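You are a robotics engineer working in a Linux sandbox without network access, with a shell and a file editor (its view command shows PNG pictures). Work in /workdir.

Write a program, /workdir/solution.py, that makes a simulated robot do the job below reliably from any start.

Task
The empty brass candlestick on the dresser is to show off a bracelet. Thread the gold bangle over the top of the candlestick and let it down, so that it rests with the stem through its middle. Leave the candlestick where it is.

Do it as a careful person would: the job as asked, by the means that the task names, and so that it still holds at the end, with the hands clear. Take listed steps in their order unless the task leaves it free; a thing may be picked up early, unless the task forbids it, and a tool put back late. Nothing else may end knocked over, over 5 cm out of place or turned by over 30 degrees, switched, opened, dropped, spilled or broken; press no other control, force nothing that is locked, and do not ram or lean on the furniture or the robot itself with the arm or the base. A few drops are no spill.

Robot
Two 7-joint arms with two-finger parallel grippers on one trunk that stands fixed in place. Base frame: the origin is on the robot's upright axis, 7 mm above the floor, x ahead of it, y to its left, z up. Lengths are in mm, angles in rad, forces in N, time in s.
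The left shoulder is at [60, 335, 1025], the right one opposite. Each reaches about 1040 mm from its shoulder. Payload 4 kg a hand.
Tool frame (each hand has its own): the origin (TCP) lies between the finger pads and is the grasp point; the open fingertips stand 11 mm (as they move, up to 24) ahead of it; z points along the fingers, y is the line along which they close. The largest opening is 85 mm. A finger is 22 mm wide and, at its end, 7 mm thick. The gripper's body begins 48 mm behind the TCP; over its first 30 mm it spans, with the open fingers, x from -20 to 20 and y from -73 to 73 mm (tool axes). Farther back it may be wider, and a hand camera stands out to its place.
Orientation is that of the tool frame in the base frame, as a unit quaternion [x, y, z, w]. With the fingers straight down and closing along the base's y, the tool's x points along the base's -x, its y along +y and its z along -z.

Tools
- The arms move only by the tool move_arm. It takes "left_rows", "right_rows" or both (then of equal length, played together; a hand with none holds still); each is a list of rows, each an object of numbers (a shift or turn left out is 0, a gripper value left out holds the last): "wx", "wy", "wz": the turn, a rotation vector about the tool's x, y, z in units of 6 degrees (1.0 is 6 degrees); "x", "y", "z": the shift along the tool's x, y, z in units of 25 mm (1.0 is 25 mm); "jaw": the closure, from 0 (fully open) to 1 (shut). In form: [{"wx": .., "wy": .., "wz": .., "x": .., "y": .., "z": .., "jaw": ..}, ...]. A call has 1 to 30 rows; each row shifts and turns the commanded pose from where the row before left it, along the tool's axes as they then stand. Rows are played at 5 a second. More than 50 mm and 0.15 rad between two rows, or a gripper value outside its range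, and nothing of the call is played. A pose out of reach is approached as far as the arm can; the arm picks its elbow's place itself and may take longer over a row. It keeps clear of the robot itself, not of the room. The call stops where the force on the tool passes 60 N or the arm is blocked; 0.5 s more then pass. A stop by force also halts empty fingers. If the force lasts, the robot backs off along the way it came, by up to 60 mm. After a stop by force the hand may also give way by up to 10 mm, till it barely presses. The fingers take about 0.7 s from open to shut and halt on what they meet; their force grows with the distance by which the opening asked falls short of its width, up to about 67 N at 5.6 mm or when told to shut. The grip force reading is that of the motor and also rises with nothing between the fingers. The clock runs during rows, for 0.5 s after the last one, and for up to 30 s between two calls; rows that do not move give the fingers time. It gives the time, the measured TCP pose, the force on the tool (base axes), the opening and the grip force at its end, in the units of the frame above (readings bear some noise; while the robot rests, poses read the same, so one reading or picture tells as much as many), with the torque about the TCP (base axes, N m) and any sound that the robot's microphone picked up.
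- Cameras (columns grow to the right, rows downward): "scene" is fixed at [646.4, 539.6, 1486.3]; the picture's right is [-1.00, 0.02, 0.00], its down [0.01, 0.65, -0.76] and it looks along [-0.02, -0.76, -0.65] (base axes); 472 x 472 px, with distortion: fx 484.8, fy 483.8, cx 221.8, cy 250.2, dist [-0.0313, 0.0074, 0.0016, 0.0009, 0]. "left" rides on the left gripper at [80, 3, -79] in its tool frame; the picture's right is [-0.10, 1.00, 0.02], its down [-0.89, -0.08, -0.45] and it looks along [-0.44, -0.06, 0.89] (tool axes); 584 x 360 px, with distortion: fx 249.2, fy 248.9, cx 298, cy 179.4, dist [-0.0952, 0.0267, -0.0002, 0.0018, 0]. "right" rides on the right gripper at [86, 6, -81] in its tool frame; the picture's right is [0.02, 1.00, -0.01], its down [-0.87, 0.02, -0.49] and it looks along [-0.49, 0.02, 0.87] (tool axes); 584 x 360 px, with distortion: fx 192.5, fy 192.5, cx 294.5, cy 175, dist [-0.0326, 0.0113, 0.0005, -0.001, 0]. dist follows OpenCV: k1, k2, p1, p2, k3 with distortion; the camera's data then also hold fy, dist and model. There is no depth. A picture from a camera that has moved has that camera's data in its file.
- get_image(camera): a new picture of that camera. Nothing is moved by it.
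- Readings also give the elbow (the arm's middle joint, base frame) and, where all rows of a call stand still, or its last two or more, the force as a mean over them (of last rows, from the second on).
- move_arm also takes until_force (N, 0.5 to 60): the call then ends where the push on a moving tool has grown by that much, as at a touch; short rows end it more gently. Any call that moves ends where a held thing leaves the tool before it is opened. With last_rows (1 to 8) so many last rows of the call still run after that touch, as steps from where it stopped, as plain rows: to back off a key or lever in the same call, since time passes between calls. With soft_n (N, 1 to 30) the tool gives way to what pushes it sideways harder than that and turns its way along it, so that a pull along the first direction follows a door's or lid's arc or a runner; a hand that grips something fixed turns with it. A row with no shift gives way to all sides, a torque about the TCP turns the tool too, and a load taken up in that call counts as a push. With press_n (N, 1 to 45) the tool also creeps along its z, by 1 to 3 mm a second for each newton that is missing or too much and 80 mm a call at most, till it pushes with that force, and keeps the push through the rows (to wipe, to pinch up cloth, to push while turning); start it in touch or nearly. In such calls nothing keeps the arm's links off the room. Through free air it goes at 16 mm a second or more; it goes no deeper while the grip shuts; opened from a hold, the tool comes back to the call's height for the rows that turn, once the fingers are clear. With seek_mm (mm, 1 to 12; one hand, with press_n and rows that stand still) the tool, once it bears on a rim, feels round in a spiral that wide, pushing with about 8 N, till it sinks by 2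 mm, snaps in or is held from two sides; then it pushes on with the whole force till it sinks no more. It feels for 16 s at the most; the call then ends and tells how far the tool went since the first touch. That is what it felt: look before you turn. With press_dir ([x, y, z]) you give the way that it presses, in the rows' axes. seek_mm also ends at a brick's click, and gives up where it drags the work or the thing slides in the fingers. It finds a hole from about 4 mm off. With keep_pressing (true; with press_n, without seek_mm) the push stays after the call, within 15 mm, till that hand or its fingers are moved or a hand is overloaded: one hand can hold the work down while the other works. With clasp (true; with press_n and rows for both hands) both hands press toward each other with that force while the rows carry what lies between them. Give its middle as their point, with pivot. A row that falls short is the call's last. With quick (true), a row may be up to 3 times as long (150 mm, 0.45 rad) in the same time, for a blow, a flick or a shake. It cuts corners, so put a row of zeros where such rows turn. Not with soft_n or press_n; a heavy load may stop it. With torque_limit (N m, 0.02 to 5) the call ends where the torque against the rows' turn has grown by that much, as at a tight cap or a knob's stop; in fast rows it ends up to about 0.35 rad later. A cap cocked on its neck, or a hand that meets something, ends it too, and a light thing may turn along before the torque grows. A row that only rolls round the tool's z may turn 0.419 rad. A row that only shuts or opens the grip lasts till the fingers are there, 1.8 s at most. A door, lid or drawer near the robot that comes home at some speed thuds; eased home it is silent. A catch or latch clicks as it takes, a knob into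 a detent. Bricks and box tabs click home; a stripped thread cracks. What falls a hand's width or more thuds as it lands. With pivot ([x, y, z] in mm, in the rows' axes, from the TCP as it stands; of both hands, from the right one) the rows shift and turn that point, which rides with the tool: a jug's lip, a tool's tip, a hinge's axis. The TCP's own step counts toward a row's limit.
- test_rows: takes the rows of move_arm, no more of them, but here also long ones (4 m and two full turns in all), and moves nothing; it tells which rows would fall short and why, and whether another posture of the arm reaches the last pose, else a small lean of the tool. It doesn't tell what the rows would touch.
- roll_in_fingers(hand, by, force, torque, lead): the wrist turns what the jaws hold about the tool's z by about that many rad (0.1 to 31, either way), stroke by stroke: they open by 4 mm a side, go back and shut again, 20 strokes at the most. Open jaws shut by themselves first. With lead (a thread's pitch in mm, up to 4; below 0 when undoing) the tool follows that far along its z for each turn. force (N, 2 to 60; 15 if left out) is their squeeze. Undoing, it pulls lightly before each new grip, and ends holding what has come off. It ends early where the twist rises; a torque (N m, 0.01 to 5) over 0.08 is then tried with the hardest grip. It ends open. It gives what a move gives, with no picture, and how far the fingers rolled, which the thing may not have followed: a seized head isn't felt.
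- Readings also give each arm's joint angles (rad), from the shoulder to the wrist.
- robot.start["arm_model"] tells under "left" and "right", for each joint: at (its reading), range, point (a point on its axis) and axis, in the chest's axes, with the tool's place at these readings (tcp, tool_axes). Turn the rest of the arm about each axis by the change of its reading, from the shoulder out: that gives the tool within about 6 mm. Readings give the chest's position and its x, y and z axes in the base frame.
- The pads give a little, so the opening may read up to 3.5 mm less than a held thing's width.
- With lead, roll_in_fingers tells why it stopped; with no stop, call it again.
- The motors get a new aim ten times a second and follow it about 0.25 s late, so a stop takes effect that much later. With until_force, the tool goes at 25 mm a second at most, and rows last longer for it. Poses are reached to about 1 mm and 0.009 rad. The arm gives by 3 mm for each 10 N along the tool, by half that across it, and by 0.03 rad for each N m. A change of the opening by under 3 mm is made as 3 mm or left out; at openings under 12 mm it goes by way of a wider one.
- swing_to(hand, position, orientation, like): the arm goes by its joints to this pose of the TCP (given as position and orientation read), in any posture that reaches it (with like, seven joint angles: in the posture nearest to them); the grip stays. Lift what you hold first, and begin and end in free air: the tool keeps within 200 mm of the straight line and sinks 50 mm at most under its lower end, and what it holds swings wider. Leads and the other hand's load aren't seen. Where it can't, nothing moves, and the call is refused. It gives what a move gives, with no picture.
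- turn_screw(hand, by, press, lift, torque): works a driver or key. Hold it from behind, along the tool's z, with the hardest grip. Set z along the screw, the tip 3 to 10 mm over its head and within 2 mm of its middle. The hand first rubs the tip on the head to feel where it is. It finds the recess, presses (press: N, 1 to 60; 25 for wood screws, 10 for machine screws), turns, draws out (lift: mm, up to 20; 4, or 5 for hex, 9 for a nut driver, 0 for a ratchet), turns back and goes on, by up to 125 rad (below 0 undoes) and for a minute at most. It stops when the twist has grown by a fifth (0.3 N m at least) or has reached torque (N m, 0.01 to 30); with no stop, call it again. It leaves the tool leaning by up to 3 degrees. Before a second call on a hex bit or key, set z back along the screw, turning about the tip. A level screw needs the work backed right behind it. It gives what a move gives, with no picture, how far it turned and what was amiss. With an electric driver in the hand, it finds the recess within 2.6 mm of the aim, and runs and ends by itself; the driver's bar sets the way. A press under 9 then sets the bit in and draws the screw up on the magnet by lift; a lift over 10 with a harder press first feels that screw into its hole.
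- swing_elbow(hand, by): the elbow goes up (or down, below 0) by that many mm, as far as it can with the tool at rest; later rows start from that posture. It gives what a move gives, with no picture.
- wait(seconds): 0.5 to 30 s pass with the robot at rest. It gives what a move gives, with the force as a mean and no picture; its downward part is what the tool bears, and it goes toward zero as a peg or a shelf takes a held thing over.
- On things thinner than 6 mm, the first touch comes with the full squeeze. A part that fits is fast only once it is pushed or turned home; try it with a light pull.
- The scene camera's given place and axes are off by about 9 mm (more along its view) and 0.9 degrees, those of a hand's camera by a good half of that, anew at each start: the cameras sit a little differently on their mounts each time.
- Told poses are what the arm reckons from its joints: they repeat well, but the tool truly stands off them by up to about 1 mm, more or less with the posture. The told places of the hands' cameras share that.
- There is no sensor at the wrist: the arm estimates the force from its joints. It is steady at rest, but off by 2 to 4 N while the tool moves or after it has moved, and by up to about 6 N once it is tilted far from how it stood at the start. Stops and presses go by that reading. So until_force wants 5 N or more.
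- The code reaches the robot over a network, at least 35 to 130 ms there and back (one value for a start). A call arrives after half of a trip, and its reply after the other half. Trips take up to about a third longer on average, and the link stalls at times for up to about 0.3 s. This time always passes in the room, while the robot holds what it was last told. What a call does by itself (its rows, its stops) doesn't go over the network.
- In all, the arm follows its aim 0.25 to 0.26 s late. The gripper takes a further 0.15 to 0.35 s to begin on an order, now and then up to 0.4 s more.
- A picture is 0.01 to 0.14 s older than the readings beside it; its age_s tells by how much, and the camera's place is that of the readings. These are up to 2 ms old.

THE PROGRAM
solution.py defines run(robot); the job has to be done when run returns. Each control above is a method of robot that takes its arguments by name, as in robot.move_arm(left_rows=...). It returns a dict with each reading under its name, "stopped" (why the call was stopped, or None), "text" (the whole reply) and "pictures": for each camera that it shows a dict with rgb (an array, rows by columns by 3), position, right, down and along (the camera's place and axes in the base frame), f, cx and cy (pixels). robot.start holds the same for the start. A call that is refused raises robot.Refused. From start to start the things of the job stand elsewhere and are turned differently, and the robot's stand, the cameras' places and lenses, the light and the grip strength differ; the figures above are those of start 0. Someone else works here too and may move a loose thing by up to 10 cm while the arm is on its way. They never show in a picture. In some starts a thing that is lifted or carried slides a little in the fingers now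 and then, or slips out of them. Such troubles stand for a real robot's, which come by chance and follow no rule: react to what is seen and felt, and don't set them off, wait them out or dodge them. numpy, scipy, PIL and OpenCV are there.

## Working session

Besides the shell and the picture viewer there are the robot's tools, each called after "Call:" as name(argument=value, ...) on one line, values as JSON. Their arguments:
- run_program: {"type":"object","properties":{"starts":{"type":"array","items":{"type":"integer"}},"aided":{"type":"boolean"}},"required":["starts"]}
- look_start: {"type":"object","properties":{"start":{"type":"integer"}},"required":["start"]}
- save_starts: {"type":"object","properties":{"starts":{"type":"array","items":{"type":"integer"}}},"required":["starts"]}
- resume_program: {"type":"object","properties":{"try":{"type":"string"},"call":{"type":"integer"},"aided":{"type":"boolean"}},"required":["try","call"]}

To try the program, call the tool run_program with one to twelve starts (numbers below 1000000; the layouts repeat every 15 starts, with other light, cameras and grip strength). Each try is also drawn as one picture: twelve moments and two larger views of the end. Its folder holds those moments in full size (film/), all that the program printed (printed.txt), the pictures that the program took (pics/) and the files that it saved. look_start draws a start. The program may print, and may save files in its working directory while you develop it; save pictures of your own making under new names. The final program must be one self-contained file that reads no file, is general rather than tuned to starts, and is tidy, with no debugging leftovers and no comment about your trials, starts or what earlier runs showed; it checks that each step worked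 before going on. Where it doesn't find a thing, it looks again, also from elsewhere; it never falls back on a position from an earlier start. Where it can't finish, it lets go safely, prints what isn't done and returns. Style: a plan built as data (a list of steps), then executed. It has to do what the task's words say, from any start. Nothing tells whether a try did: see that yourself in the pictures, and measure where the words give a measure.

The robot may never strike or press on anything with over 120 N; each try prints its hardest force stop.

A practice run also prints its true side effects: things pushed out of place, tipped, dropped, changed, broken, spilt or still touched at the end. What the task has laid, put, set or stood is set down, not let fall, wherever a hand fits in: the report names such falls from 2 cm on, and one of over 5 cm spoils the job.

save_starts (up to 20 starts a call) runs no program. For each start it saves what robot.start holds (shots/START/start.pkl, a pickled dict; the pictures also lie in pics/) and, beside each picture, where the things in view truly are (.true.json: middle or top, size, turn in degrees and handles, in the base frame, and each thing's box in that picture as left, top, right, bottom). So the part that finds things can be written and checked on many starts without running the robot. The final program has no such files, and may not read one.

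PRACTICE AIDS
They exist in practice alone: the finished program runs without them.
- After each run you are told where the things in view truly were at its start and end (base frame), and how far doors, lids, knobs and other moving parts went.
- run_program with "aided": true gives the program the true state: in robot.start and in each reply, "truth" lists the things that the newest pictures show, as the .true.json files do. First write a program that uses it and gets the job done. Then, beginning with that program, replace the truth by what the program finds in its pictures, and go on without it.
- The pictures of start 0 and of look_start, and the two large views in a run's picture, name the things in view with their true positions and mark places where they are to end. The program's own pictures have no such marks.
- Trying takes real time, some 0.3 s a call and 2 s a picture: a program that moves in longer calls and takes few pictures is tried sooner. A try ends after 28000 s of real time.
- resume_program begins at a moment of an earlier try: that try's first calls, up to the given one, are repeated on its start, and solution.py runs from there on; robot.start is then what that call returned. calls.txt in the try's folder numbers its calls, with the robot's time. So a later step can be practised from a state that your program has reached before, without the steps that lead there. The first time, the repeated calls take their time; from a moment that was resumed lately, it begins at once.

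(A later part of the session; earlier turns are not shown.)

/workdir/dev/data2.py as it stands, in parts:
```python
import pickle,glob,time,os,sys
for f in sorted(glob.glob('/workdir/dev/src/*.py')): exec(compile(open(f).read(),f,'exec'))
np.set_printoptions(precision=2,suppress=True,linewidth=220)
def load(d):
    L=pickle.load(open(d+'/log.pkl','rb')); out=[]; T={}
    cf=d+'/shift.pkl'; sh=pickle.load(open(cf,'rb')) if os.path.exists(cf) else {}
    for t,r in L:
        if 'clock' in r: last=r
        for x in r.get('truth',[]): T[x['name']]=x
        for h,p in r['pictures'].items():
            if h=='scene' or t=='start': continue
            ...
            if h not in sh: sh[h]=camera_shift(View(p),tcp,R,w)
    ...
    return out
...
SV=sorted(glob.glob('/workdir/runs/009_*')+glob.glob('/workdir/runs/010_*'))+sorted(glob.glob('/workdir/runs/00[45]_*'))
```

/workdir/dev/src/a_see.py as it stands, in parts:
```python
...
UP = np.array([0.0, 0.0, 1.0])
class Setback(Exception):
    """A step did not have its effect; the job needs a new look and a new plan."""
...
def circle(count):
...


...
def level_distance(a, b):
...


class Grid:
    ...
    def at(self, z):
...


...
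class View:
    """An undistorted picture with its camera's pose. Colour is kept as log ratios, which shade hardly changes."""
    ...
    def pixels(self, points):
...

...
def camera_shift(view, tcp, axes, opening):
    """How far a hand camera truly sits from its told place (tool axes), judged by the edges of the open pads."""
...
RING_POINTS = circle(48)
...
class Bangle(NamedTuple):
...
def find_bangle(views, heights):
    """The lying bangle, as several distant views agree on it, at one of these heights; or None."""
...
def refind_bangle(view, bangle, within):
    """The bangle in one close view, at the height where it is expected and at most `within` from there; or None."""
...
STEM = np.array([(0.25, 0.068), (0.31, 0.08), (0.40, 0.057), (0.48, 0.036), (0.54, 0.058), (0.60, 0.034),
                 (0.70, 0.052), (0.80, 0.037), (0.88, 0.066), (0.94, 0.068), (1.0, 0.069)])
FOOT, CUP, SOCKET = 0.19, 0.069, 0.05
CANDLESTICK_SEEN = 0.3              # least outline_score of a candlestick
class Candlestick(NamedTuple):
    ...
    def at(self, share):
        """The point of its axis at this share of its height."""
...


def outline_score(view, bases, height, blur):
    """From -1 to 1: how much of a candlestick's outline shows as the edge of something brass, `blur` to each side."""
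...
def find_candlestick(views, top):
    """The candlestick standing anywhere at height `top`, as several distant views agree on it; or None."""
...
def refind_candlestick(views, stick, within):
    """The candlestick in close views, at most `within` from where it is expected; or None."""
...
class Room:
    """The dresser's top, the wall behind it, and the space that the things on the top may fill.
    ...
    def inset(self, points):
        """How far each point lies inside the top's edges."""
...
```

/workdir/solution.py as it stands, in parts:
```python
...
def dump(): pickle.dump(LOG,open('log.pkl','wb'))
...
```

View /workdir/dev/b.png

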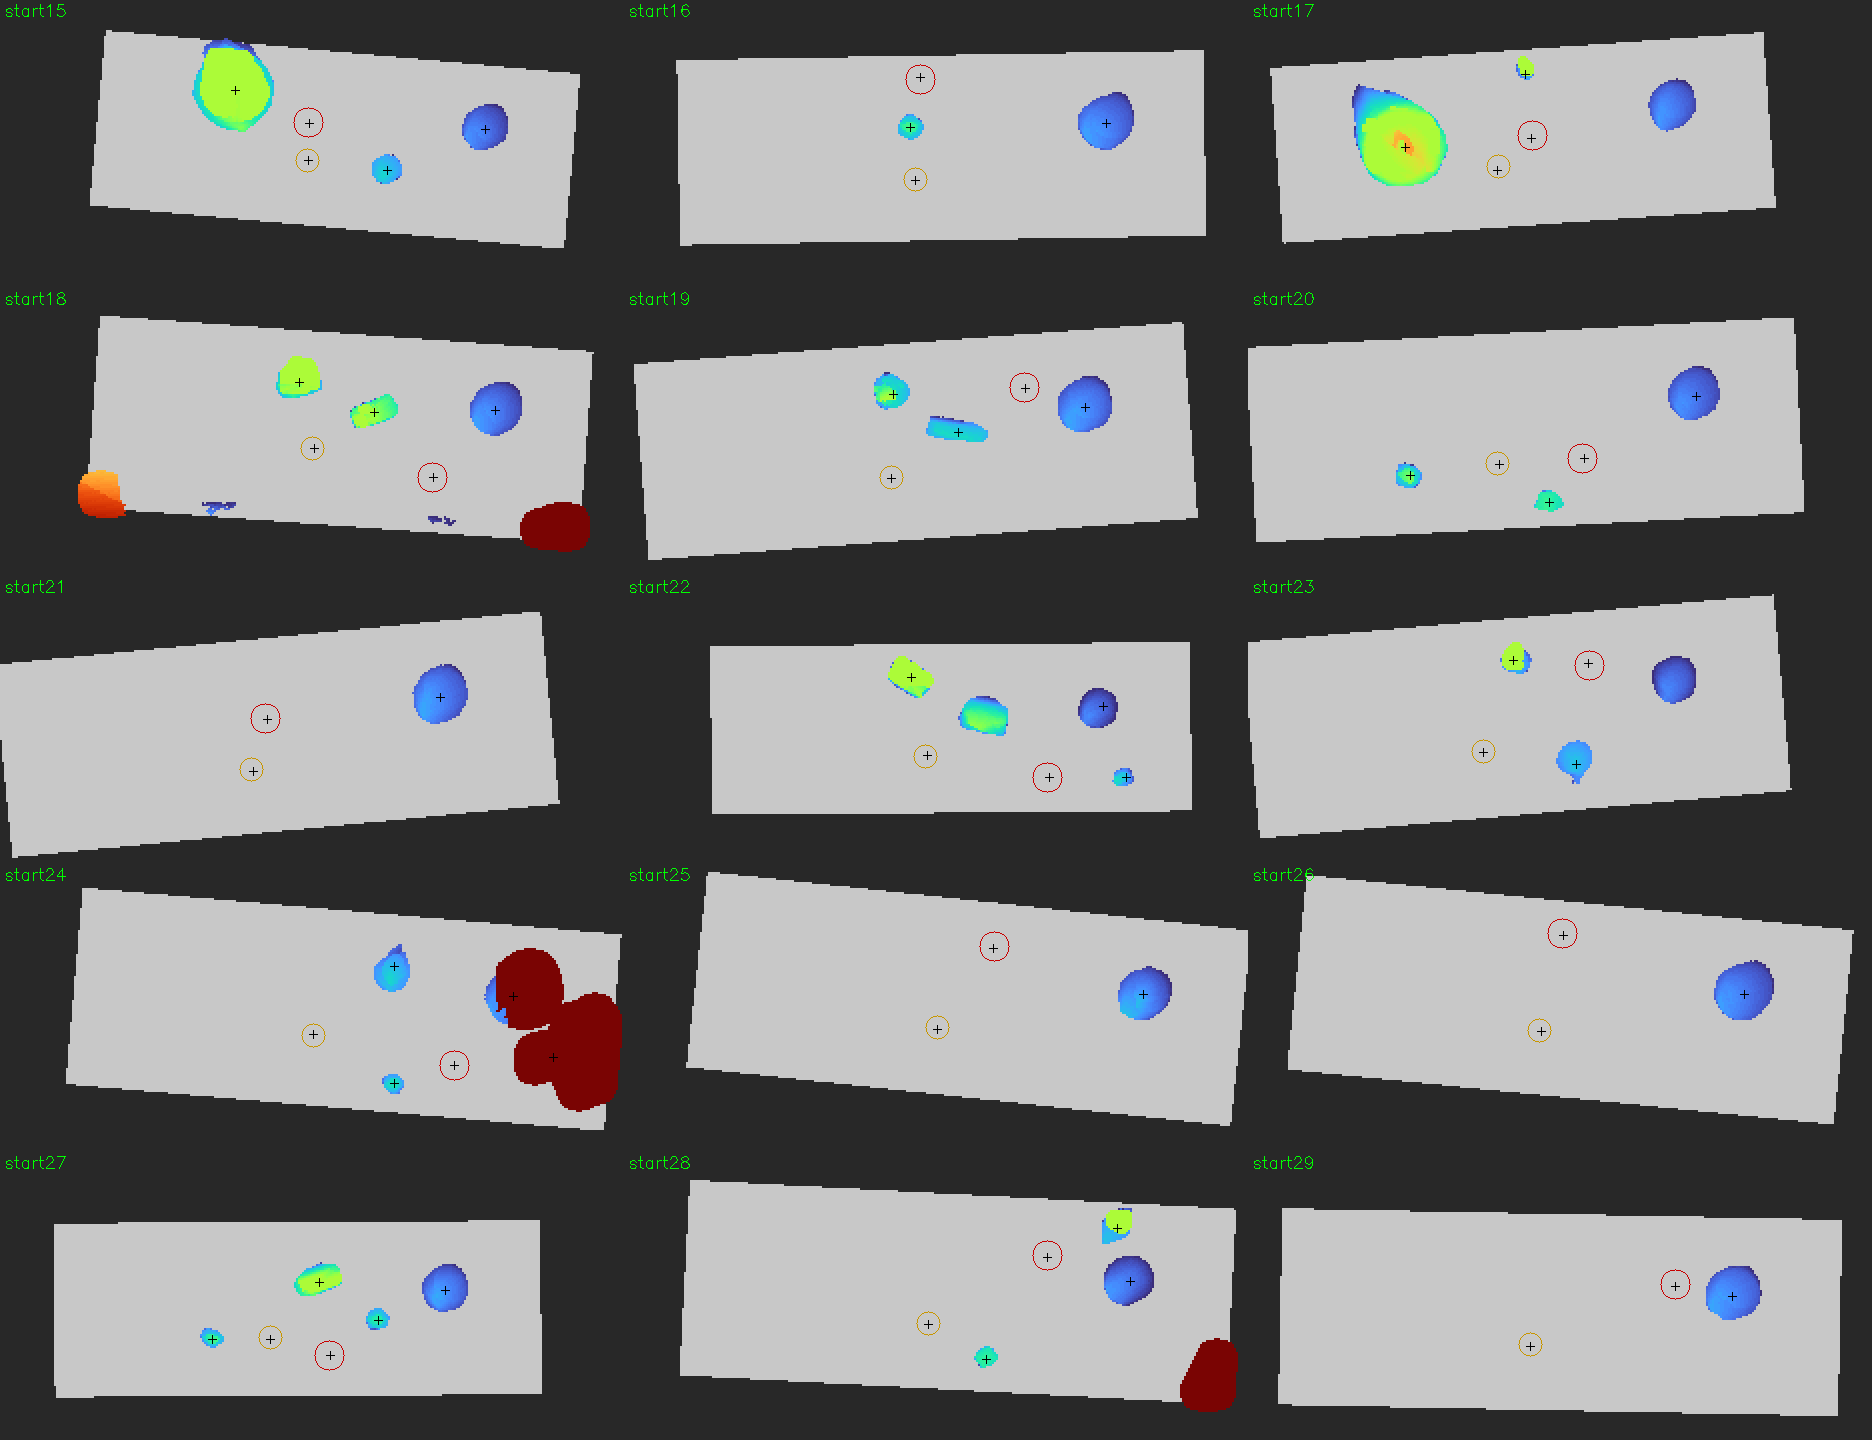

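View /workdir/dev/a.png

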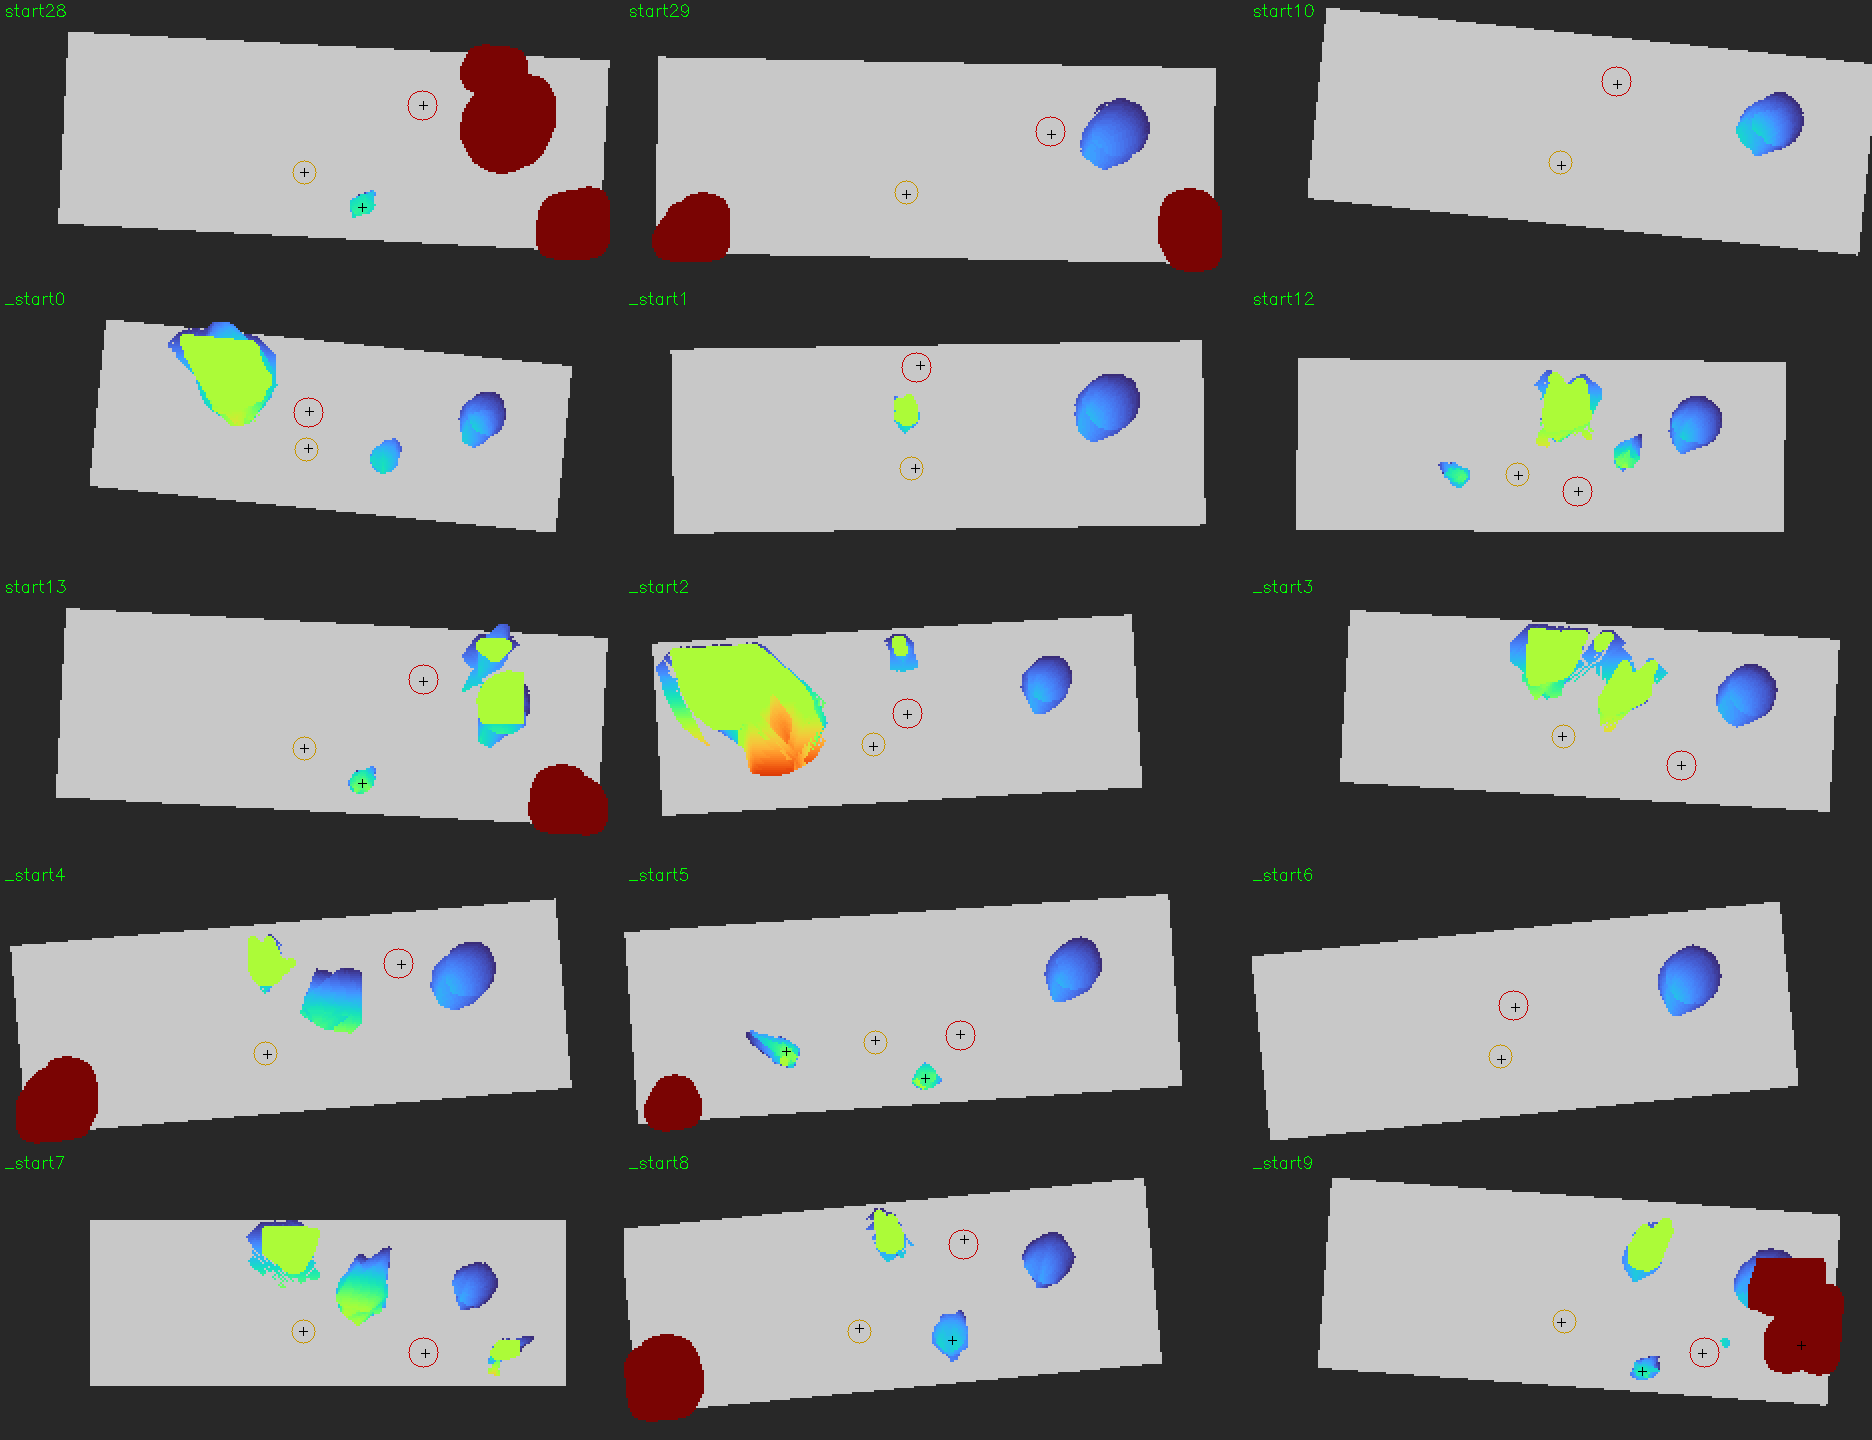

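```bash
cd /workdir/dev && sed -i '/^from functools import cached_property$/d' src/a_see.py && cat > src/b_move.py <<'EOF'

# ---------------------------------------------------------------------------------------------------------------------
# Hands and arms
# ---------------------------------------------------------------------------------------------------------------------

OPEN = 85.3
PINCH_OPENING = 26
HELP_TILT = 25
CARRY_TILT = 63                     # flat enough for the hand and its camera to pass beside the cup
HANDOVER_LIFT = 15


def forward(heading):
    return np.array([np.cos(np.radians(heading)), np.sin(np.radians(heading)), 0])


def fingertip(opening):
    """How far the fingertips stand ahead of the TCP."""
    return np.sqrt(57.5 ** 2 - (opening / 2 - 5.5) ** 2) - 33


class Pose(NamedTuple):
    """A hand with its camera on top, tilted from straight down toward its heading; its point `grip` is at `point`."""
    point: np.ndarray
    heading: float
    tilt: float
    grip: np.ndarray = np.zeros(3)
    opening: float = OPEN

    @property
    def axes(self):
        (ch, ct), (sh, st) = np.cos(np.radians(self[1:3])), np.sin(np.radians(self[1:3]))
        return np.array([[ct * ch, sh, st * ch], [ct * sh, -ch, st * sh], [st, 0, -ct]])

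    @property
    def tcp(self):
        return self.point - self.axes @ self.grip

    def moved(self, up=0.0, back=0.0):
        return self._replace(point=self.point + up * UP - back * forward(self.heading))

    def about(self, grip):
        """The same pose, told by another point of the tool."""
        return self._replace(point=self.tcp + self.axes @ grip, grip=grip)


def trace(poses, step):
    """The way through these poses, without the first, in parts of at most `step` mm and 7 degrees."""
    way = []
    for a, b in zip(poses, poses[1:]):
        a = a.about(b.grip)
        shift, turn, lean = b.point - a.point, b.heading - a.heading, b.tilt - a.tilt
        parts = int(np.ceil(max(np.linalg.norm(shift) / step, np.hypot(turn, lean) / 7, 1)))
        way += [b._replace(point=a.point + s * shift, heading=a.heading + s * turn, tilt=a.tilt + s * lean)
                for s in np.arange(1, parts + 1) / parts]
    return way


def pinch_pose(bangle, heading, tilt, side):
    """The pads' lower corners on the top, astride the bangle's wall; its middle is to the right for side 1."""
    pose = Pose(bangle.centre, heading, tilt, opening=PINCH_OPENING)
    from_corner = bangle.thickness / 2 * UP + (45 - tilt) / 10 * forward(heading)
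    return pose._replace(grip=[-11, side * bangle.radius, fingertip(bangle.thickness)] + from_corner @ pose.axes)


def carry_pose(bangle, point, heading):
    """The pads on both sides of the level bangle, whose middle is at `point`."""
    grip = np.array([-3, 0, fingertip(bangle.width) - 10])
    return Pose(point, heading, CARRY_TILT, grip, min(OPEN, bangle.width + 16))


def hand_balls(opening):
    """Balls (x, y, z, radius; tool frame) that cover the hand, its cameras and the wrist."""
    pad, tip = opening / 2, fingertip(opening)
    finger, knuckle = np.array([0, pad + 17, tip - 48, 14]), np.array([0, 50 + pad / 5, -68 - pad / 3, 14])
    half = [(5, pad + 4, tip - 6, 7), (-5, pad + 4, tip - 6, 7), (0, pad + 6, tip - 19, 11),
            (0, pad + 11, tip - 33, 13), finger, (finger + knuckle) / 2, knuckle, (0, 26, -72, 23), (57, 22, -152, 30)]
    middle = [(-28, 0, -100, 27), (76, 0, -102, 29)] + [(0, 0, -z, 40 + z / 50) for z in range(115, 345, 28)]
    return np.vstack([half, np.multiply(half, [1, -1, 1, 1]), middle])


class Link:
    """The robot's controls and its newest readings."""

    def __init__(self, robot):
        self.robot, self.readings = robot, robot.start

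    def order(self, control, **arguments):
        """Calls a control that moves; gives why it was stopped, or None."""
        try:
            self.readings = getattr(self.robot, control)(**arguments)
        except self.robot.Refused as refusal:
            raise Setback(f"{control} was refused ({refusal})") from refusal
        return self.readings["stopped"]

    def play(self, rows, **options):
        """Plays rows of any length, given by hand; gives why they were stopped, or None."""
        count = max(map(len, rows.values()))
        for first in range(0, count, 30):
            parts = {hand + "_rows": (some + [{}] * count)[first:min(first + 30, count)] for hand, some in rows.items()}
            stopped = self.order("move_arm", **parts, **options)
            if stopped:
                return stopped
        return None


class Arm:
    def __init__(self, link, name):
        self.link, self.name, self.side = link, name, 1 if name == "left" else -1
        start = link.robot.start
        model, chest = start["arm_model"][name], np.array(start["chest axes"])
        self.angles, self.ranges = np.array(model["at"]), np.array(model["range"])
        self.points = np.vstack([model["point"], model["tcp"]]) @ chest + start["chest position"]
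        self.lines = np.vstack([model["axis"], model["tool_axes"]]) @ chest
        self.shoulder = self.points[1]
        upper_arm, forearm, self.hand_length = np.linalg.norm(np.diff(self.points[1::2], axis=0), axis=1)
        self.span = upper_arm + forearm - 4
        self.park = Pose(np.array([500.0, 400 * self.side, 1300]), -10 * self.side, 50)
        self.camera_shift = None
        self.held = 0.0             # the width of what the fingers hold
        self.taken_at = None        # the pose in which that can be laid down again
        self.way_out = []           # rising poses that lead the hand clear of what it works on

    def reading(self, name):
        return np.array(self.link.readings[f"{self.name}_{name}"])

    @property
    def axes(self):
        return Rotation.from_quat(self.reading("orientation")).as_matrix()

    @property
    def pose(self):
        axes = self.axes
        heading, tilt = np.degrees([np.arctan2(axes[0, 1], -axes[1, 1]), np.arctan2(axes[2, 0], -axes[2, 2])])
        return Pose(self.reading("position"), heading, tilt, opening=float(self.reading("grip_width")))

    def bearing(self, point):
        x, y, _ = point - self.shoulder
        return np.degrees(np.arctan2(y, x))

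    def wrist(self, pose):
        return pose.point - pose.axes @ (pose.grip + self.hand_length * UP)

    def reaches(self, pose):
        return 265 < np.linalg.norm(self.wrist(pose) - self.shoulder) < self.span

    def eased(self, pose):
        """The pose, with the hand straightened out just far enough for the arm to reach it; or None."""
        turn, lean = self.bearing(pose.point) - pose.heading, 76 - pose.tilt
        trials = (pose._replace(heading=pose.heading + s * turn, tilt=pose.tilt + s * lean)
                  for s in np.linspace(0, 1, 26))
        return next(filter(self.reaches, trials), None)

    def balls(self, pose):
        """Balls (x, y, z, radius) that cover the hand and the forearm in this pose."""
        hand, wrist = hand_balls(pose.opening), self.wrist(pose)
        hand[:, :3] = pose.tcp + hand[:, :3] @ pose.axes.T
        inward = (self.shoulder - wrist) / np.linalg.norm(self.shoulder - wrist)
        return np.vstack([hand] + [np.r_[wrist + along * inward, 48] for along in (50, 100, 150, 200)])

    def posture(self, pose):
        """Joint angles that reach the pose with the elbow up and a little outward."""
        angles = np.array([0, 0.3, 0, 1.6, 0, 0.3, 0])
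        for remaining in range(80, 0, -1):
            points, lines = self.points.copy(), self.lines.copy()
            for i in range(7):
                turn = Rotation.from_rotvec(lines[i] * (angles[i] - self.angles[i]))
                points[i:], lines[i:] = points[i] + turn.apply(points[i:] - points[i]), turn.apply(lines[i:])
            error = np.r_[(pose.tcp - points[7]) / 300, Rotation.from_matrix(pose.axes @ lines[7:]).as_rotvec()]
            jacobian = np.hstack([np.cross(lines[:7], points[7] - points[:7]) / 300, lines[:7]]).T
            inverse = jacobian.T @ np.linalg.inv(jacobian @ jacobian.T + 1e-3 * np.eye(6))
            elbow = np.r_[np.cross(lines[:3], points[3] - points[:3]) @ [0, 0.3 * self.side, 1] / 800, np.zeros(4)]
            change = inverse @ error + (elbow - inverse @ jacobian @ elbow) * (remaining > 10)
            angles = np.clip(angles + change * 0.3 / max(0.3, np.abs(change).max()), *(self.ranges + [0.03, -0.03]).T)
        return angles

    def rows(self, poses, step):
        tcp, axes, rows = self.reading("position"), self.axes, []
        for pose in trace([self.pose, *poses], step):
            shift = (pose.tcp - tcp) @ axes / 25
            turn = Rotation.from_matrix(axes.T @ pose.axes).as_rotvec(degrees=True) / 6
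            rows.append(dict(zip(("x", "y", "z", "wx", "wy", "wz"), np.r_[shift, turn].tolist())))
            tcp, axes = pose.tcp, pose.axes
        return rows

    def check_hold(self):
        if self.held and self.reading("grip_width") < max(self.held - 6, self.held / 2):
            self.held = 0.0
            raise Setback(f"the bangle has slipped out of the {self.name} hand")

    def check_at(self, pose):
        if np.linalg.norm(self.reading("position") - pose.tcp) > 8:
            raise Setback(f"the {self.name} hand did not get where it was sent")

    def follow(self, *poses, step=35, touch=None):
        """Moves through the poses. With `touch` (N) it ends at a touch, and tells whether there was one."""
        stopped = self.link.play({self.name: self.rows(poses, step)}, **({"until_force": touch} if touch else {}))
        self.check_hold()
        if stopped and not (touch and "force" in stopped):
            raise Setback(f"the {self.name} hand was {stopped}")
        if not stopped:
            self.check_at(poses[-1])
        return bool(stopped)

    def swing(self, pose):
        """Goes to a pose in free air by the joints, which also unwinds the arm."""
        self.link.order("swing_to", hand=self.name, position=pose.tcp.tolist(), like=self.posture(pose).tolist(),
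                        orientation=Rotation.from_matrix(pose.axes).as_quat().tolist())
        self.check_at(pose)

    def set_jaws(self, opening):
        """Drives the fingers toward this opening; gives the one at which they halt."""
        rows = {self.name: [{"jaw": float(np.clip(1 - opening / OPEN, 0, 1))}]}
        if self.link.play(rows):
            self.link.play(rows)
        return float(self.reading("grip_width"))

    def open(self, opening):
        self.held = 0.0
        if self.set_jaws(opening) < opening - 5:
            raise Setback(f"the {self.name} hand did not open")

    def look(self):
        picture = self.link.robot.get_image(camera=self.name)["pictures"][self.name]
        if self.camera_shift is None and self.pose.opening > OPEN - 2:
            self.camera_shift = camera_shift(View(picture), self.reading("position"), self.axes, self.pose.opening)
        return View(picture, 0.0 if self.camera_shift is None else self.axes @ self.camera_shift)


# ---------------------------------------------------------------------------------------------------------------------
# Finding room for the hands
# ---------------------------------------------------------------------------------------------------------------------

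AMPLE, ENOUGH, NONE = 30, 8, -8     # gaps to things, whose mapped shapes err on the large side


class Choice(NamedTuple):
    gap: float = -np.inf
    strain: float = 0.0             # what else speaks against it, weighed in mm of gap
    how: object = None

    @property
    def merit(self):
        return min(self.gap, AMPLE) - self.strain


def best(choices):
    return max(choices, key=lambda choice: choice.merit, default=Choice())


def pinch_way(arm, pose):
    """From the pose for a first look at the bangle down to the pinch."""
    return [arm.eased(pose.moved(up=120, back=20)), arm.eased(pose.moved(up=35)), pose]


def carry_way(pose):
    """From where the carrier waits, beside the helper, to where it takes the bangle."""
    return [pose.moved(up=30, back=70), pose]


def stem_way(arm, stick, pose):
    """From the pose for a look at the cup, through the bangle, down the stem to the foot."""
    foot = pose._replace(point=stick.at(0.1))
    rise = 0.9 * stick.height
    poses = [foot.moved(up=rise + 60, back=25)] + [foot.moved(up=up) for up in np.linspace(rise + 25, 0, 11)]
    return [arm.eased(pose) for pose in poses] if arm.reaches(foot) else [None]


class Space(NamedTuple):
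    room: Room
    stick: Candlestick = None

    def gaps(self, arm, poses, load=0.0):
        """For each pose, the least gap between the things and the hand, which bears a ring of radius `load`."""
        balls = np.array([arm.balls(pose) for pose in poses])
        if load:
            balls = np.hstack([balls, [np.c_[pose.point + load * circle(8), np.full(8, 5)] for pose in poses]])
        points = balls[..., :3].reshape(-1, 3)
        distance = self.room.distance(points)
        if self.stick:
            share = (points[:, 2] - self.stick.base[2]) / self.stick.height
            radius = np.interp(share, [0, 0.14], [FOOT, STEM[:, 1].max()]) * self.stick.height
            aside = np.maximum(level_distance(points, self.stick.base) - radius, 0)
            distance = np.minimum(distance, np.hypot(aside, np.maximum(share - 1, 0) * self.stick.height))
        return (distance.reshape(len(poses), -1) - balls[..., 3]).min(1)

    def gap(self, arm, way):
        """The least gap along a way; minus infinity if the arm cannot go it."""
        if not all(pose and arm.reaches(pose) for pose in way):
            return -np.inf
        return self.gaps(arm, way[:1] + trace(way, 25)).min()

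    def route(self, arm, goal, load=0.0):
        """The lowest free way from where the hand is: up, across and down to the goal."""
        start = arm.pose.about(goal.grip)
        routes = []
        for lift in range(40, 600, 40):
            corners = [arm.eased(end.moved(up=max(0, self.room.top + lift - end.point[2]))) for end in (start, goal)]
            if all(corners):
                gaps = self.gaps(arm, [start] + trace([start, *corners, goal], 20), load)
                if gaps.min() > min(gaps[0], gaps[-1], 0) + NONE:
                    routes.append(((np.maximum(AMPLE - gaps, 0) ** 2).sum() + lift / 2, corners + [goal]))
        if not routes:
            raise Setback(f"there is no free way for the {arm.name} hand")
        return min(routes, key=lambda route: route[0])[1]

    def threading(self, carrier, bangle):
        """The heading with which the carrier best goes down the stem."""
        def choice(turn):
            way = stem_way(carrier, self.stick, carry_pose(bangle, self.stick.base, bearing + turn))
            return Choice(Space(self.room).gap(carrier, way), 0.08 * abs(turn) + 0.05 * abs(bearing), bearing + turn)

        bearing = carrier.bearing(self.stick.base)
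        return best(map(choice, range(-70, 71, 2)))

    def handover(self, carrier, helper, bangle):
        """The carrier's heading with which it best takes the bangle from the helper, who stands square to it."""
        def choice(turn):
            heading = carrier.bearing(bangle.centre) + turn
            pinch = pinch_pose(bangle, heading - 90 * helper.side, HELP_TILT, helper.side)
            if not -10 <= heading * helper.side <= 95 or not helper.reaches(pinch.moved(up=35)):
                return Choice()
            carry = carry_pose(bangle, bangle.centre + HANDOVER_LIFT * UP, heading)
            way = carry_way(carry)
            gap = min(self.gap(helper, pinch_way(helper, pinch)),
                      self.gap(carrier, [way[0].moved(up=100), *way, carry.moved(up=100)]))
            return Choice(gap, 0.08 * abs(turn), heading)

        return best(map(choice, range(-60, 61, 5)))

    def pinching(self, arm, bangle, tilt, side):
        """The heading with which this hand best pinches the bangle, or lays it down."""
        def choice(turn):
            pose = pinch_pose(bangle, arm.bearing(bangle.centre) + turn, tilt, side)
            if not arm.reaches(pose.moved(up=35, back=-10)):
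                return Choice()
            return Choice(self.gap(arm, pinch_way(arm, pose)), 0.08 * abs(turn), (arm, pose.heading, tilt, side))

        return best(map(choice, range(-80, 81, 10)))

    def free_spot(self, carrier, helper, bangle, pinch):
        """A near place with room for the handover, and the heading with which the pinching hand lays it there."""
        def choice(spot):
            moved = bangle._replace(centre=spot)
            laying = self.pinching(arm, moved, tilt, side)
            if laying.gap < ENOUGH:
                return Choice()
            return Choice(min(laying.gap, self.handover(carrier, helper, moved).gap),
                          0.02 * level_distance(spot, bangle.centre), (spot, laying.how[1]))

        arm, _, tilt, side = pinch
        spots = np.mgrid[620:760:45, -250:251:50, 0:1].reshape(3, -1).T + bangle.centre[2] * UP
        free = (self.room.inset(spots) > 85) & (self.room.distance(spots + 15 * UP) > 60)
        return best(map(choice, spots[free & (level_distance(spots, self.stick.base) > 100)]))

EOF
cat > src/c_job.py <<'EOF'

# ---------------------------------------------------------------------------------------------------------------------
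# The steps
# ---------------------------------------------------------------------------------------------------------------------

# Where the hands look from: x, y outward, heading inward. The first row is before the dresser, the others above it.
FRONT_ROW = [(500, 570, 5), (490, 350, 10), (500, 130, 0)]
SPARE_ROW = [(600, 130, 0), (600, 300, 10)]
REAR_ROW = [(630, 140, 0), (750, 140, 10), (770, 400, 5)]
BANGLE_HEIGHTS = np.arange(650, 951, 5.0)
MOVED = 20                          # a thing this far from its mapped place has been moved
SEARCH = 140                        # how far round that place it is looked for


class Job:
    """What is known of the dresser, and the actions from which plans are made."""

    def __init__(self, robot):
        self.link = Link(robot)
        self.arms = Arm(self.link, "left"), Arm(self.link, "right")
        self.felt_top = None        # the top's height, once a hand has touched it
        self.views = []
        self.room = self.bangle = self.stick = None
        self.pinch = None           # the pinching hand's pose on the bangle
        self.carry = None           # the carrier's pose, told by the bangle's middle
        self.done = False

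    @property
    def space(self):
        return Space(self.room, self.stick)

    def travel(self, arm, goal):
        arm.follow(*self.space.route(arm, goal, self.bangle.radius if arm.held else 0), step=25 if arm.held else 35)

    # Looking

    def look_from(self, stations, z, aside, room=None):
        """Pictures of both hands from each station; given a room, only from those with a free way."""
        for x, y, inward in stations:
            poses = {arm: Pose(np.array([x, y * arm.side + aside, z]), -inward * arm.side, 50) for arm in self.arms}
            poses = {arm: arm.eased(pose) for arm, pose in poses.items()}
            going = [arm for arm in self.arms if not room or Space(room).gap(arm, [arm.pose, poses[arm]]) > AMPLE]
            stopped = going and self.link.play({arm.name: arm.rows([poses[arm]], 40) for arm in going})
            if stopped:
                raise Setback(f"the hands were {stopped}")
            self.views += [arm.look() for arm in going]

    def look_from_front(self, aside):
        self.views = []
        x, y, inward = FRONT_ROW[0]
        for arm in self.arms:
            arm.swing(Pose(np.array([x, y * arm.side + aside, 1300]), -inward * arm.side, 50))
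        self.look_from(FRONT_ROW, 1300, aside)

    def look_from_above(self, aside):
        top = self.felt_top
        if top is None:
            bangle = find_bangle(self.views, BANGLE_HEIGHTS)
            if not bangle:
                self.look_from(SPARE_ROW, 1340, aside)
                bangle = find_bangle(self.views, BANGLE_HEIGHTS)
            if not bangle:
                raise Setback("the bangle was not seen")
            top = bangle.centre[2]
        self.room = Room(self.views, top, [])
        self.look_from(REAR_ROW, top + 440, aside, self.room)

    def map_dresser(self):
        self.bangle = find_bangle(self.views, BANGLE_HEIGHTS if self.felt_top is None else [self.felt_top + 3])
        top = self.room.top
        if self.bangle and self.felt_top is None:
            top = self.bangle.centre[2] - self.bangle.thickness / 2
        self.stick = find_candlestick(self.views, top)
        if not self.stick:
            raise Setback("no standing candlestick was seen")
        if self.bangle and level_distance(self.bangle.centre, self.stick.base) < self.bangle.radius:
            self.bangle = None
        known = [(self.bangle.centre, self.bangle.radius + 15)] if self.bangle else []
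        self.room = Room(self.views, top, known + [(self.stick.base, FOOT * self.stick.height + 12)])

    def look_at_bangle(self, arm):
        """Corrects the lying bangle's place from close by."""
        found = refind_bangle(arm.look(), self.bangle, SEARCH)
        if not found or level_distance(found.centre, self.bangle.centre) > MOVED:
            raise Setback("the bangle is no longer where it was seen")
        self.bangle = found

    def look_past_bangle(self, arm):
        """Notes where the bangle now sits in the fingers; gives the view with the bangle blanked out."""
        view, tcp = arm.look(), arm.reading("position")
        held = self.bangle._replace(centre=tcp + arm.axes @ self.carry.grip)
        held = refind_bangle(view, held, 12) or held
        self.carry = self.carry._replace(grip=(held.centre - tcp) @ arm.axes)
        outline = view.pixels(held.centre + held.radius * RING_POINTS).round().astype(np.int32)
        width = int(1.5 * held.thickness * view.f / view.distance(held.centre))
        covered = cv2.polylines(np.zeros(view.gold.shape, np.uint8), [outline], True, 1, width) > 0
        view.gold[covered] = view.light[covered] = np.nan
        return view

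    # Taking the bangle

    def reach_for_bangle(self, arm, heading, tilt, side):
        """Sets the open fingers astride the bangle's wall and feels for the top."""
        arm.open(PINCH_OPENING)
        high = pinch_way(arm, pinch_pose(self.bangle, heading, tilt, side))[0]
        self.travel(arm, high)
        self.look_at_bangle(arm)
        low = pinch_pose(self.bangle, heading, tilt, side).moved(up=35)
        arm.way_out = [low, high]
        arm.follow(low, step=20)
        self.look_at_bangle(arm)
        pose = pinch_pose(self.bangle, heading, tilt, side)
        if not arm.follow(pose.moved(up=25), pose.moved(up=-28), step=2.5, touch=6):
            raise Setback("the top was not felt under the bangle")
        rise = arm.pose.about(pose.grip).point[2] - pose.point[2]
        arm.follow(pose.moved(up=rise + 3))
        self.bangle = self.bangle._replace(centre=self.bangle.centre + rise * UP)
        self.look_at_bangle(arm)
        self.pinch = pinch_pose(self.bangle, heading, tilt, side)

    def stand_by(self, carrier, heading):
        self.carry = carry_pose(self.bangle, self.bangle.centre + HANDOVER_LIFT * UP, heading)
        carrier.open(self.carry.opening)
        self.travel(carrier, carry_way(self.carry)[0])
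        carrier.way_out = [carry_way(self.carry)[0]]

    def pinch_bangle(self, arm):
        arm.follow(self.pinch.moved(up=3), self.pinch, step=2, touch=6)
        width = arm.set_jaws(0)
        if not 2.5 < width < 12:
            raise Setback(f"the fingers halted at {width:.1f} mm, which is not the bangle's wall")
        arm.held, arm.taken_at = width, self.pinch
        self.felt_top = self.bangle.centre[2] - self.bangle.thickness / 2
        self.stick = Candlestick(np.r_[self.stick.base[:2], self.felt_top], self.stick.at(1)[2] - self.felt_top)

    def hand_over(self, helper, carrier):
        self.look_at_bangle(helper)
        self.carry = self.carry._replace(point=self.bangle.centre + HANDOVER_LIFT * UP)
        carrier.follow(self.carry, step=15)
        helper.follow(helper.pose.moved(up=HANDOVER_LIFT), step=8)
        width = carrier.set_jaws(self.bangle.width - 14)
        if abs(width - self.bangle.width) > 7:
            raise Setback(f"the fingers halted at {width:.1f} mm, which is not the bangle's width")
        carrier.held, carrier.taken_at, carrier.way_out = width, self.carry.moved(up=-7), []
        helper.open(PINCH_OPENING)

    def lay_down(self, arm, pose):
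        """Lays the held bangle on the bare top."""
        self.travel(arm, pose.moved(up=12))
        arm.way_out = [pose.moved(up=35)]
        if not arm.follow(pose.moved(up=-15), step=2.5, touch=6):
            raise Setback("the top was not felt")
        arm.open(pose.opening)

    # Threading it

    def line_up(self, arm, heading):
        """Brings the bangle above the cup, until two close pictures agree on where the candlestick stands."""
        for _ in range(4):
            self.carry = self.carry._replace(heading=heading)
            self.travel(arm, self.stem_way(arm)[0])
            views = [self.look_past_bangle(arm)]
            found = refind_candlestick(views, self.stick, SEARCH)
            if found and level_distance(found.base, self.stick.base) < MOVED:
                self.stick = found
                arm.follow(self.stem_way(arm)[1], step=15)
                views.append(self.look_past_bangle(arm))
                found = refind_candlestick(views, self.stick, 6)
                if found and outline_score(views[1], found.base, found.height, 4) > CANDLESTICK_SEEN:
                    self.stick = found
                    return
            self.travel(arm, arm.eased(self.stem_way(arm)[0].moved(up=60, back=130)) or arm.pose)
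            found = refind_candlestick([views[-1], self.look_past_bangle(arm)], self.stick, SEARCH)
            if not found:
                break
            self.stick = found
            threading = self.space.threading(arm, self.bangle)
            if threading.gap < NONE:
                raise Setback(f"the candlestick now stands where the {arm.name} hand cannot go down it")
            heading = threading.how
        raise Setback("the candlestick is no longer where it was seen")

    def stem_way(self, arm):
        """The way down the stem as things now stand, the hand turned a little if its reach demands it."""
        turn = np.sign(arm.bearing(self.stick.base) - self.carry.heading)
        for degrees in range(12):
            way = stem_way(arm, self.stick, self.carry._replace(heading=self.carry.heading + turn * degrees))
            if all(way):
                return way
        raise Setback(f"the candlestick is out of the {arm.name} hand's reach")

    def let_down(self, arm):
        """Goes down the stem in stages, centring the bangle anew for each, until the foot is felt."""
        for first, last in ((1, 3), (3, 6), (6, 9), (9, 11)):
            way = self.stem_way(arm)
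            arm.way_out = way[::-1]
            if last < len(way) - 1:
                if all(arm.follow(*way[start:last + 1], step=5, touch=10) for start in (first, last)):
                    raise Setback("the way down the stem is blocked")
                self.look_past_bangle(arm)
        arm.follow(way[first], way[last].moved(up=12), step=10)
        for _ in range(2):
            touched = arm.follow(way[last].moved(up=-18), step=2, touch=5)
            if touched and arm.pose.about(self.carry.grip).point[2] < way[last].point[2] + 8:
                return
        raise Setback("the candlestick's foot was not felt where it should be")

    def let_go(self, arm):
        arm.open(self.carry.opening)
        self.get_clear(arm)

    def inspect(self, arm, heading):
        """Looks down the stem to see that the candlestick stands and that the bangle lies round it."""
        pose = stem_way(arm, self.stick, Pose(self.stick.base, heading, CARRY_TILT, np.array([0, 0, 12])))[0]
        if pose and np.linalg.norm(pose.tcp - arm.pose.tcp) > 30:
            self.travel(arm, pose)
        view = arm.look()
        found = refind_candlestick([view], self.stick, SEARCH)
        if not found:
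            raise Setback("the candlestick is not seen standing")
        self.done = True

    # Leaving

    def get_clear(self, arm):
        way = [pose for pose in arm.way_out if pose.tcp[2] > arm.reading("position")[2] + 3]
        if way:
            arm.follow(*way, step=22)
        arm.way_out = []

    def withdraw(self, arm):
        """Lays back what the hand still holds and takes the open hand away from the dresser."""
        if arm.held:
            if level_distance(arm.pose.tcp, arm.taken_at.tcp) > MOVED:
                self.get_clear(arm)
            self.lay_down(arm, arm.taken_at)
        elif arm.way_out and arm.pose.opening < arm.way_out[0].opening - 3:
            arm.open(arm.way_out[0].opening)
        self.get_clear(arm)
        if self.room and np.linalg.norm(arm.pose.tcp - arm.park.tcp) > 10:
            self.travel(arm, arm.park._replace(opening=arm.pose.opening))
        if arm.pose.opening < OPEN - 2:
            arm.open(OPEN)


# ---------------------------------------------------------------------------------------------------------------------
# The plans
# ---------------------------------------------------------------------------------------------------------------------

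ROUNDS = 8


class Step(NamedTuple):
    name: str
    action: Callable
    arguments: tuple = ()


def survey_plan(job, aside):
    return [Step("look from the front", job.look_from_front, (aside,)),
            Step("look from above", job.look_from_above, (aside,)),
            Step("map the dresser", job.map_dresser),
            *[Step(f"withdraw the {arm.name} hand", job.withdraw, (arm,)) for arm in job.arms],
            *[Step(f"unwind the {arm.name} arm", arm.swing, (arm.park,)) for arm in job.arms]]


def threading_plan(job, carrier, helper, taking, threading):
    """`taking` and `threading` are the carrier's headings at the bangle and at the candlestick."""
    return [Step("reach for the bangle", job.reach_for_bangle,
                 (helper, taking - 90 * helper.side, HELP_TILT, helper.side)),
            Step("bring the carrier near", job.stand_by, (carrier, taking)),
            Step("pinch the bangle", job.pinch_bangle, (helper,)),
            Step("hand it over", job.hand_over, (helper, carrier)),
            Step("withdraw the helper", job.withdraw, (helper,)),
            Step("bring it over the cup", job.line_up, (carrier, threading)),
            Step("let it down the stem", job.let_down, (carrier,)),
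            Step("let go of it", job.let_go, (carrier,)),
            Step("see that it lies round the stem", job.inspect, (carrier, threading))]


def shifting_plan(job, pinch, spot, heading):
    """Moves the bangle to a spot where both hands can get at it."""
    arm, _, tilt, side = pinch
    return [Step("reach for the bangle", job.reach_for_bangle, pinch),
            Step("pinch the bangle", job.pinch_bangle, (arm,)),
            Step("lay it where there is room", job.lay_down,
                 (arm, pinch_pose(job.bangle._replace(centre=spot), heading, tilt, side)))]


def work_plan(job):
    """What to do next, by what the survey has shown."""
    space, bangle = job.space, job.bangle or Bangle(job.stick.base, FOOT * job.stick.height - 6)
    casts = []
    for carrier, helper in (job.arms, job.arms[::-1]):
        threading = space.threading(carrier, bangle)
        taking = space.handover(carrier, helper, bangle) if job.bangle else Choice()
        merits = threading.merit, max(taking.merit, ENOUGH)
        casts.append((min(merits) + 0.1 * sum(merits), carrier, helper, taking, threading))
    _, carrier, helper, taking, threading = max(casts, key=lambda cast: cast[0])
    if threading.gap < NONE:
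        raise Setback("neither hand has room and reach to go down the stem")
    if not job.bangle:
        return [Step("look for the bangle round the stem", job.inspect, (carrier, threading.how))]
    if taking.gap < ENOUGH:
        pinch = best(space.pinching(arm, bangle, tilt, side)
                     for arm in job.arms for tilt in (30, 45, 60) for side in (1, -1))
        spot = space.free_spot(carrier, helper, bangle, pinch.how) if pinch.gap > max(taking.gap, NONE) else Choice()
        if spot.gap > ENOUGH:
            return shifting_plan(job, pinch.how, *spot.how)
    if taking.gap < NONE:
        raise Setback("the hands have no room or reach to take the bangle")
    return threading_plan(job, carrier, helper, taking.how, threading.how)


def execute(plan):
    for step in plan:
        try:
            step.action(*step.arguments)
        except Setback as setback:
            raise Setback(f"could not {step.name}: {setback}") from setback


def withdraw_hands(job):
    """Takes both hands away, an empty one first; tells whether they are clear."""
    for _ in range(3):
        try:
            execute([Step(f"withdraw the {arm.name} hand", job.withdraw, (arm,))
                     for arm in sorted(job.arms, key=lambda arm: arm.held)])
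            return True
        except Setback as setback:
            print(f"Setback: {setback}.")
    return False


def run(robot):
    job = Job(robot)
    for number in range(ROUNDS):
        try:
            execute(survey_plan(job, aside=(0, 35, -35)[number % 3]))
            execute(work_plan(job))
        except Setback as setback:
            print(f"Setback: {setback}.")
        if not withdraw_hands(job):
            print("Not done: the hands could not be taken fully away from the dresser.")
            break
        if job.done:
            break
    print("Done: the bangle rests round the candlestick's stem." if job.done else
          "Not done: the bangle was not seen resting round the candlestick's stem.")
EOF
cat > footer.py <<'EOF'


_run, _execute = run, execute
def run(robot):
    import pickle, time, traceback
    global execute
    LOG = [('start', robot.start)]; tag = ['?']; out = open('out.txt', 'w'); jobs = []
    np.set_printoptions(precision=1, suppress=True, linewidth=250)
    class P:
        start, Refused = robot.start, robot.Refused
        def __getattr__(s, n):
            def f(**k):
                r = getattr(robot, n)(**k); LOG.append((tag[0], r))
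                for h in ('left', 'right'):
                    if n != 'get_image' and (h + '_rows' in k or k.get('hand') == h):
                        print('   ', n[:4], h[0], r['clock'], r[h + '_position'], 'F', r[h + '_ft_force'], 'w', r[h + '_grip_width'], np.array(r[h + '_joint angles']), np.array(r[h + '_elbow']).round(), (r['stopped'] or '')[:75], r.get('heard') or '', file=out)
                return r
            return f
    def execute(plan):
        for st in plan:
            tag[0] = st.name; t = time.process_time()
            print(st.name, [getattr(a, 'name', None) or (round(float(a), 1) if np.isscalar(a) else '') for a in st.arguments], file=out, flush=True)
            j = getattr(st.action, '__self__', None)
            try: _execute([st])
            finally:
                if isinstance(j, Job) and not st.name.startswith(('with', 'look from')): print('  =>', j.bangle, j.stick, j.carry and j.carry.grip, 'scores', [round(float(getattr(f, a, 0)), 2) for f, a in ((find_bangle, 'support'), (refind_bangle, 'score'), (best_candlestick, 'score'))], 'cpu', round(time.process_time() - t, 1), file=out, flush=True)
    try: _run(P())
    finally: pickle.dump(LOG, open('log.pkl', 'wb')); out.close()
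EOF
cat > mk.sh <<'EOF'
#!/bin/sh
cd /workdir/dev
if [ "$1" = final ]; then cat src/*.py > ../solution.py; else cat src/*.py footer.py $1 > ../solution.py; fi
python -m py_compile ../solution.py && rm -rf ../__pycache__
EOF
chmod +x mk.sh; ./mk.sh
cat > tp.py <<'EOF'
from data2 import *
class R: pass
for d in SV[:15]:
    V=[v for v in load(d) if v.tag=='sv']; r=R(); r.start=pickle.load(open(d+'/log.pkl','rb'))[0][1]
    job=Job(r); job.views=V; job.room=R(); job.room.top=0; job.map_dresser(); s=d[-7:]; t=time.time()
    for c,h in (job.arms,job.arms[::-1]):
        a=job.space.threading(c,job.bangle); b=job.space.handover(c,h,job.bangle)
        s+=f" | {c.name} thr {a.gap:.0f} az {a.how or 0:.0f} ({c.bearing(job.stick.base):.0f}) hand {b.gap:.0f} az {b.how or 0:.0f} ({c.bearing(job.bangle.centre):.0f})"
    p=work_plan(job); print(s,'->',len(p),p[1].arguments[0].name,round(time.time()-t,1),flush=True)
a=job.arms[0]; print(a.span,a.hand_length,a.posture(a.park),job.arms[1].posture(job.arms[1].park),a.posture(Pose(np.array([500,570,1300]),-5,50)))
EOF
python tp.py
```

```text
start15 | left thr 40 az -23 (-23) hand 25 az -80 (-25) | right thr 50 az 23 (23) hand 18 az 21 (26) -> 9 left 1.1
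start16 | left thr -14 az -46 (-18) hand 40 az -24 (-24) | right thr 5 az 48 (22) hand 41 az 31 (31) -> 9 right 0.5
start17 | left thr 102 az -19 (-19) hand 15 az -45 (-15) | right thr 102 az 28 (28) hand 27 az 56 (36) -> 9 right 1.7
start18 | left thr 30 az -84 (-46) hand 33 az -66 (-26) | right thr 21 az -67 (3) hand 52 az 25 (25) -> 9 left 1.5
start19 | left thr -inf az -103 (-33) hand 34 az -20 (-20) | right thr 16 az -12 (8) hand 84 az 36 (36) -> 9 right 0.6
start20 | left thr 30 az 40 (-30) hand 15 az -35 (-15) | right thr 31 az 38 (22) hand 26 az -3 (37) -> 9 right 0.8
start21 | left thr 102 az -17 (-17) hand 36 az -22 (-17) | right thr 102 az 31 (31) hand 51 az 38 (38) -> 9 left 0.5
start22 | left thr 87 az -46 (-46) hand 32 az -51 (-26) | right thr 92 az 5 (5) hand 65 az 29 (29) -> 9 right 1.5
start23 | left thr 33 az -37 (-25) hand 85 az -58 (-13) | right thr 30 az 21 (17) hand 48 az 39 (39) -> 9 right 0.9
start24 | left thr 30 az -19 (-49) hand 70 az -27 (-27) | right thr 50 az -3 (-3) hand 44 az 26 (26) -> 9 right 0.9
start25 | left thr 97 az -28 (-28) hand 102 az -26 (-26) | right thr 100 az 12 (12) hand 102 az 26 (26) -> 9 right 0.3
start26 | left thr 74 az -20 (-20) hand 102 az -23 (-23) | right thr 66 az 20 (20) hand 102 az 30 (30) -> 9 right 0.3
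start27 | left thr 98 az -33 (-33) hand 23 az -10 (-20) | right thr 65 az 26 (26) hand 18 az -5 (35) -> 9 left 1.7
start28 | left thr -inf az -106 (-36) hand 38 az -25 (-25) | right thr 65 az 3 (3) hand 29 az 8 (28) -> 9 right 1.1
start29 | left thr 33 az -39 (-39) hand 102 az -23 (-23) | right thr 30 az -31 (3) hand 102 az 33 (33) -> 9 left 0.5
731.1740472144479 309.50027463645733 [ 0.34 -0.25  0.59  1.57 -0.25  0.99  0.51] [ 0.34 -0.25  0.58  1.57 -0.25  0.99  0.51] [-1.12  0.06 -0.22  1.34 -0.72  1.26  1.04]
```

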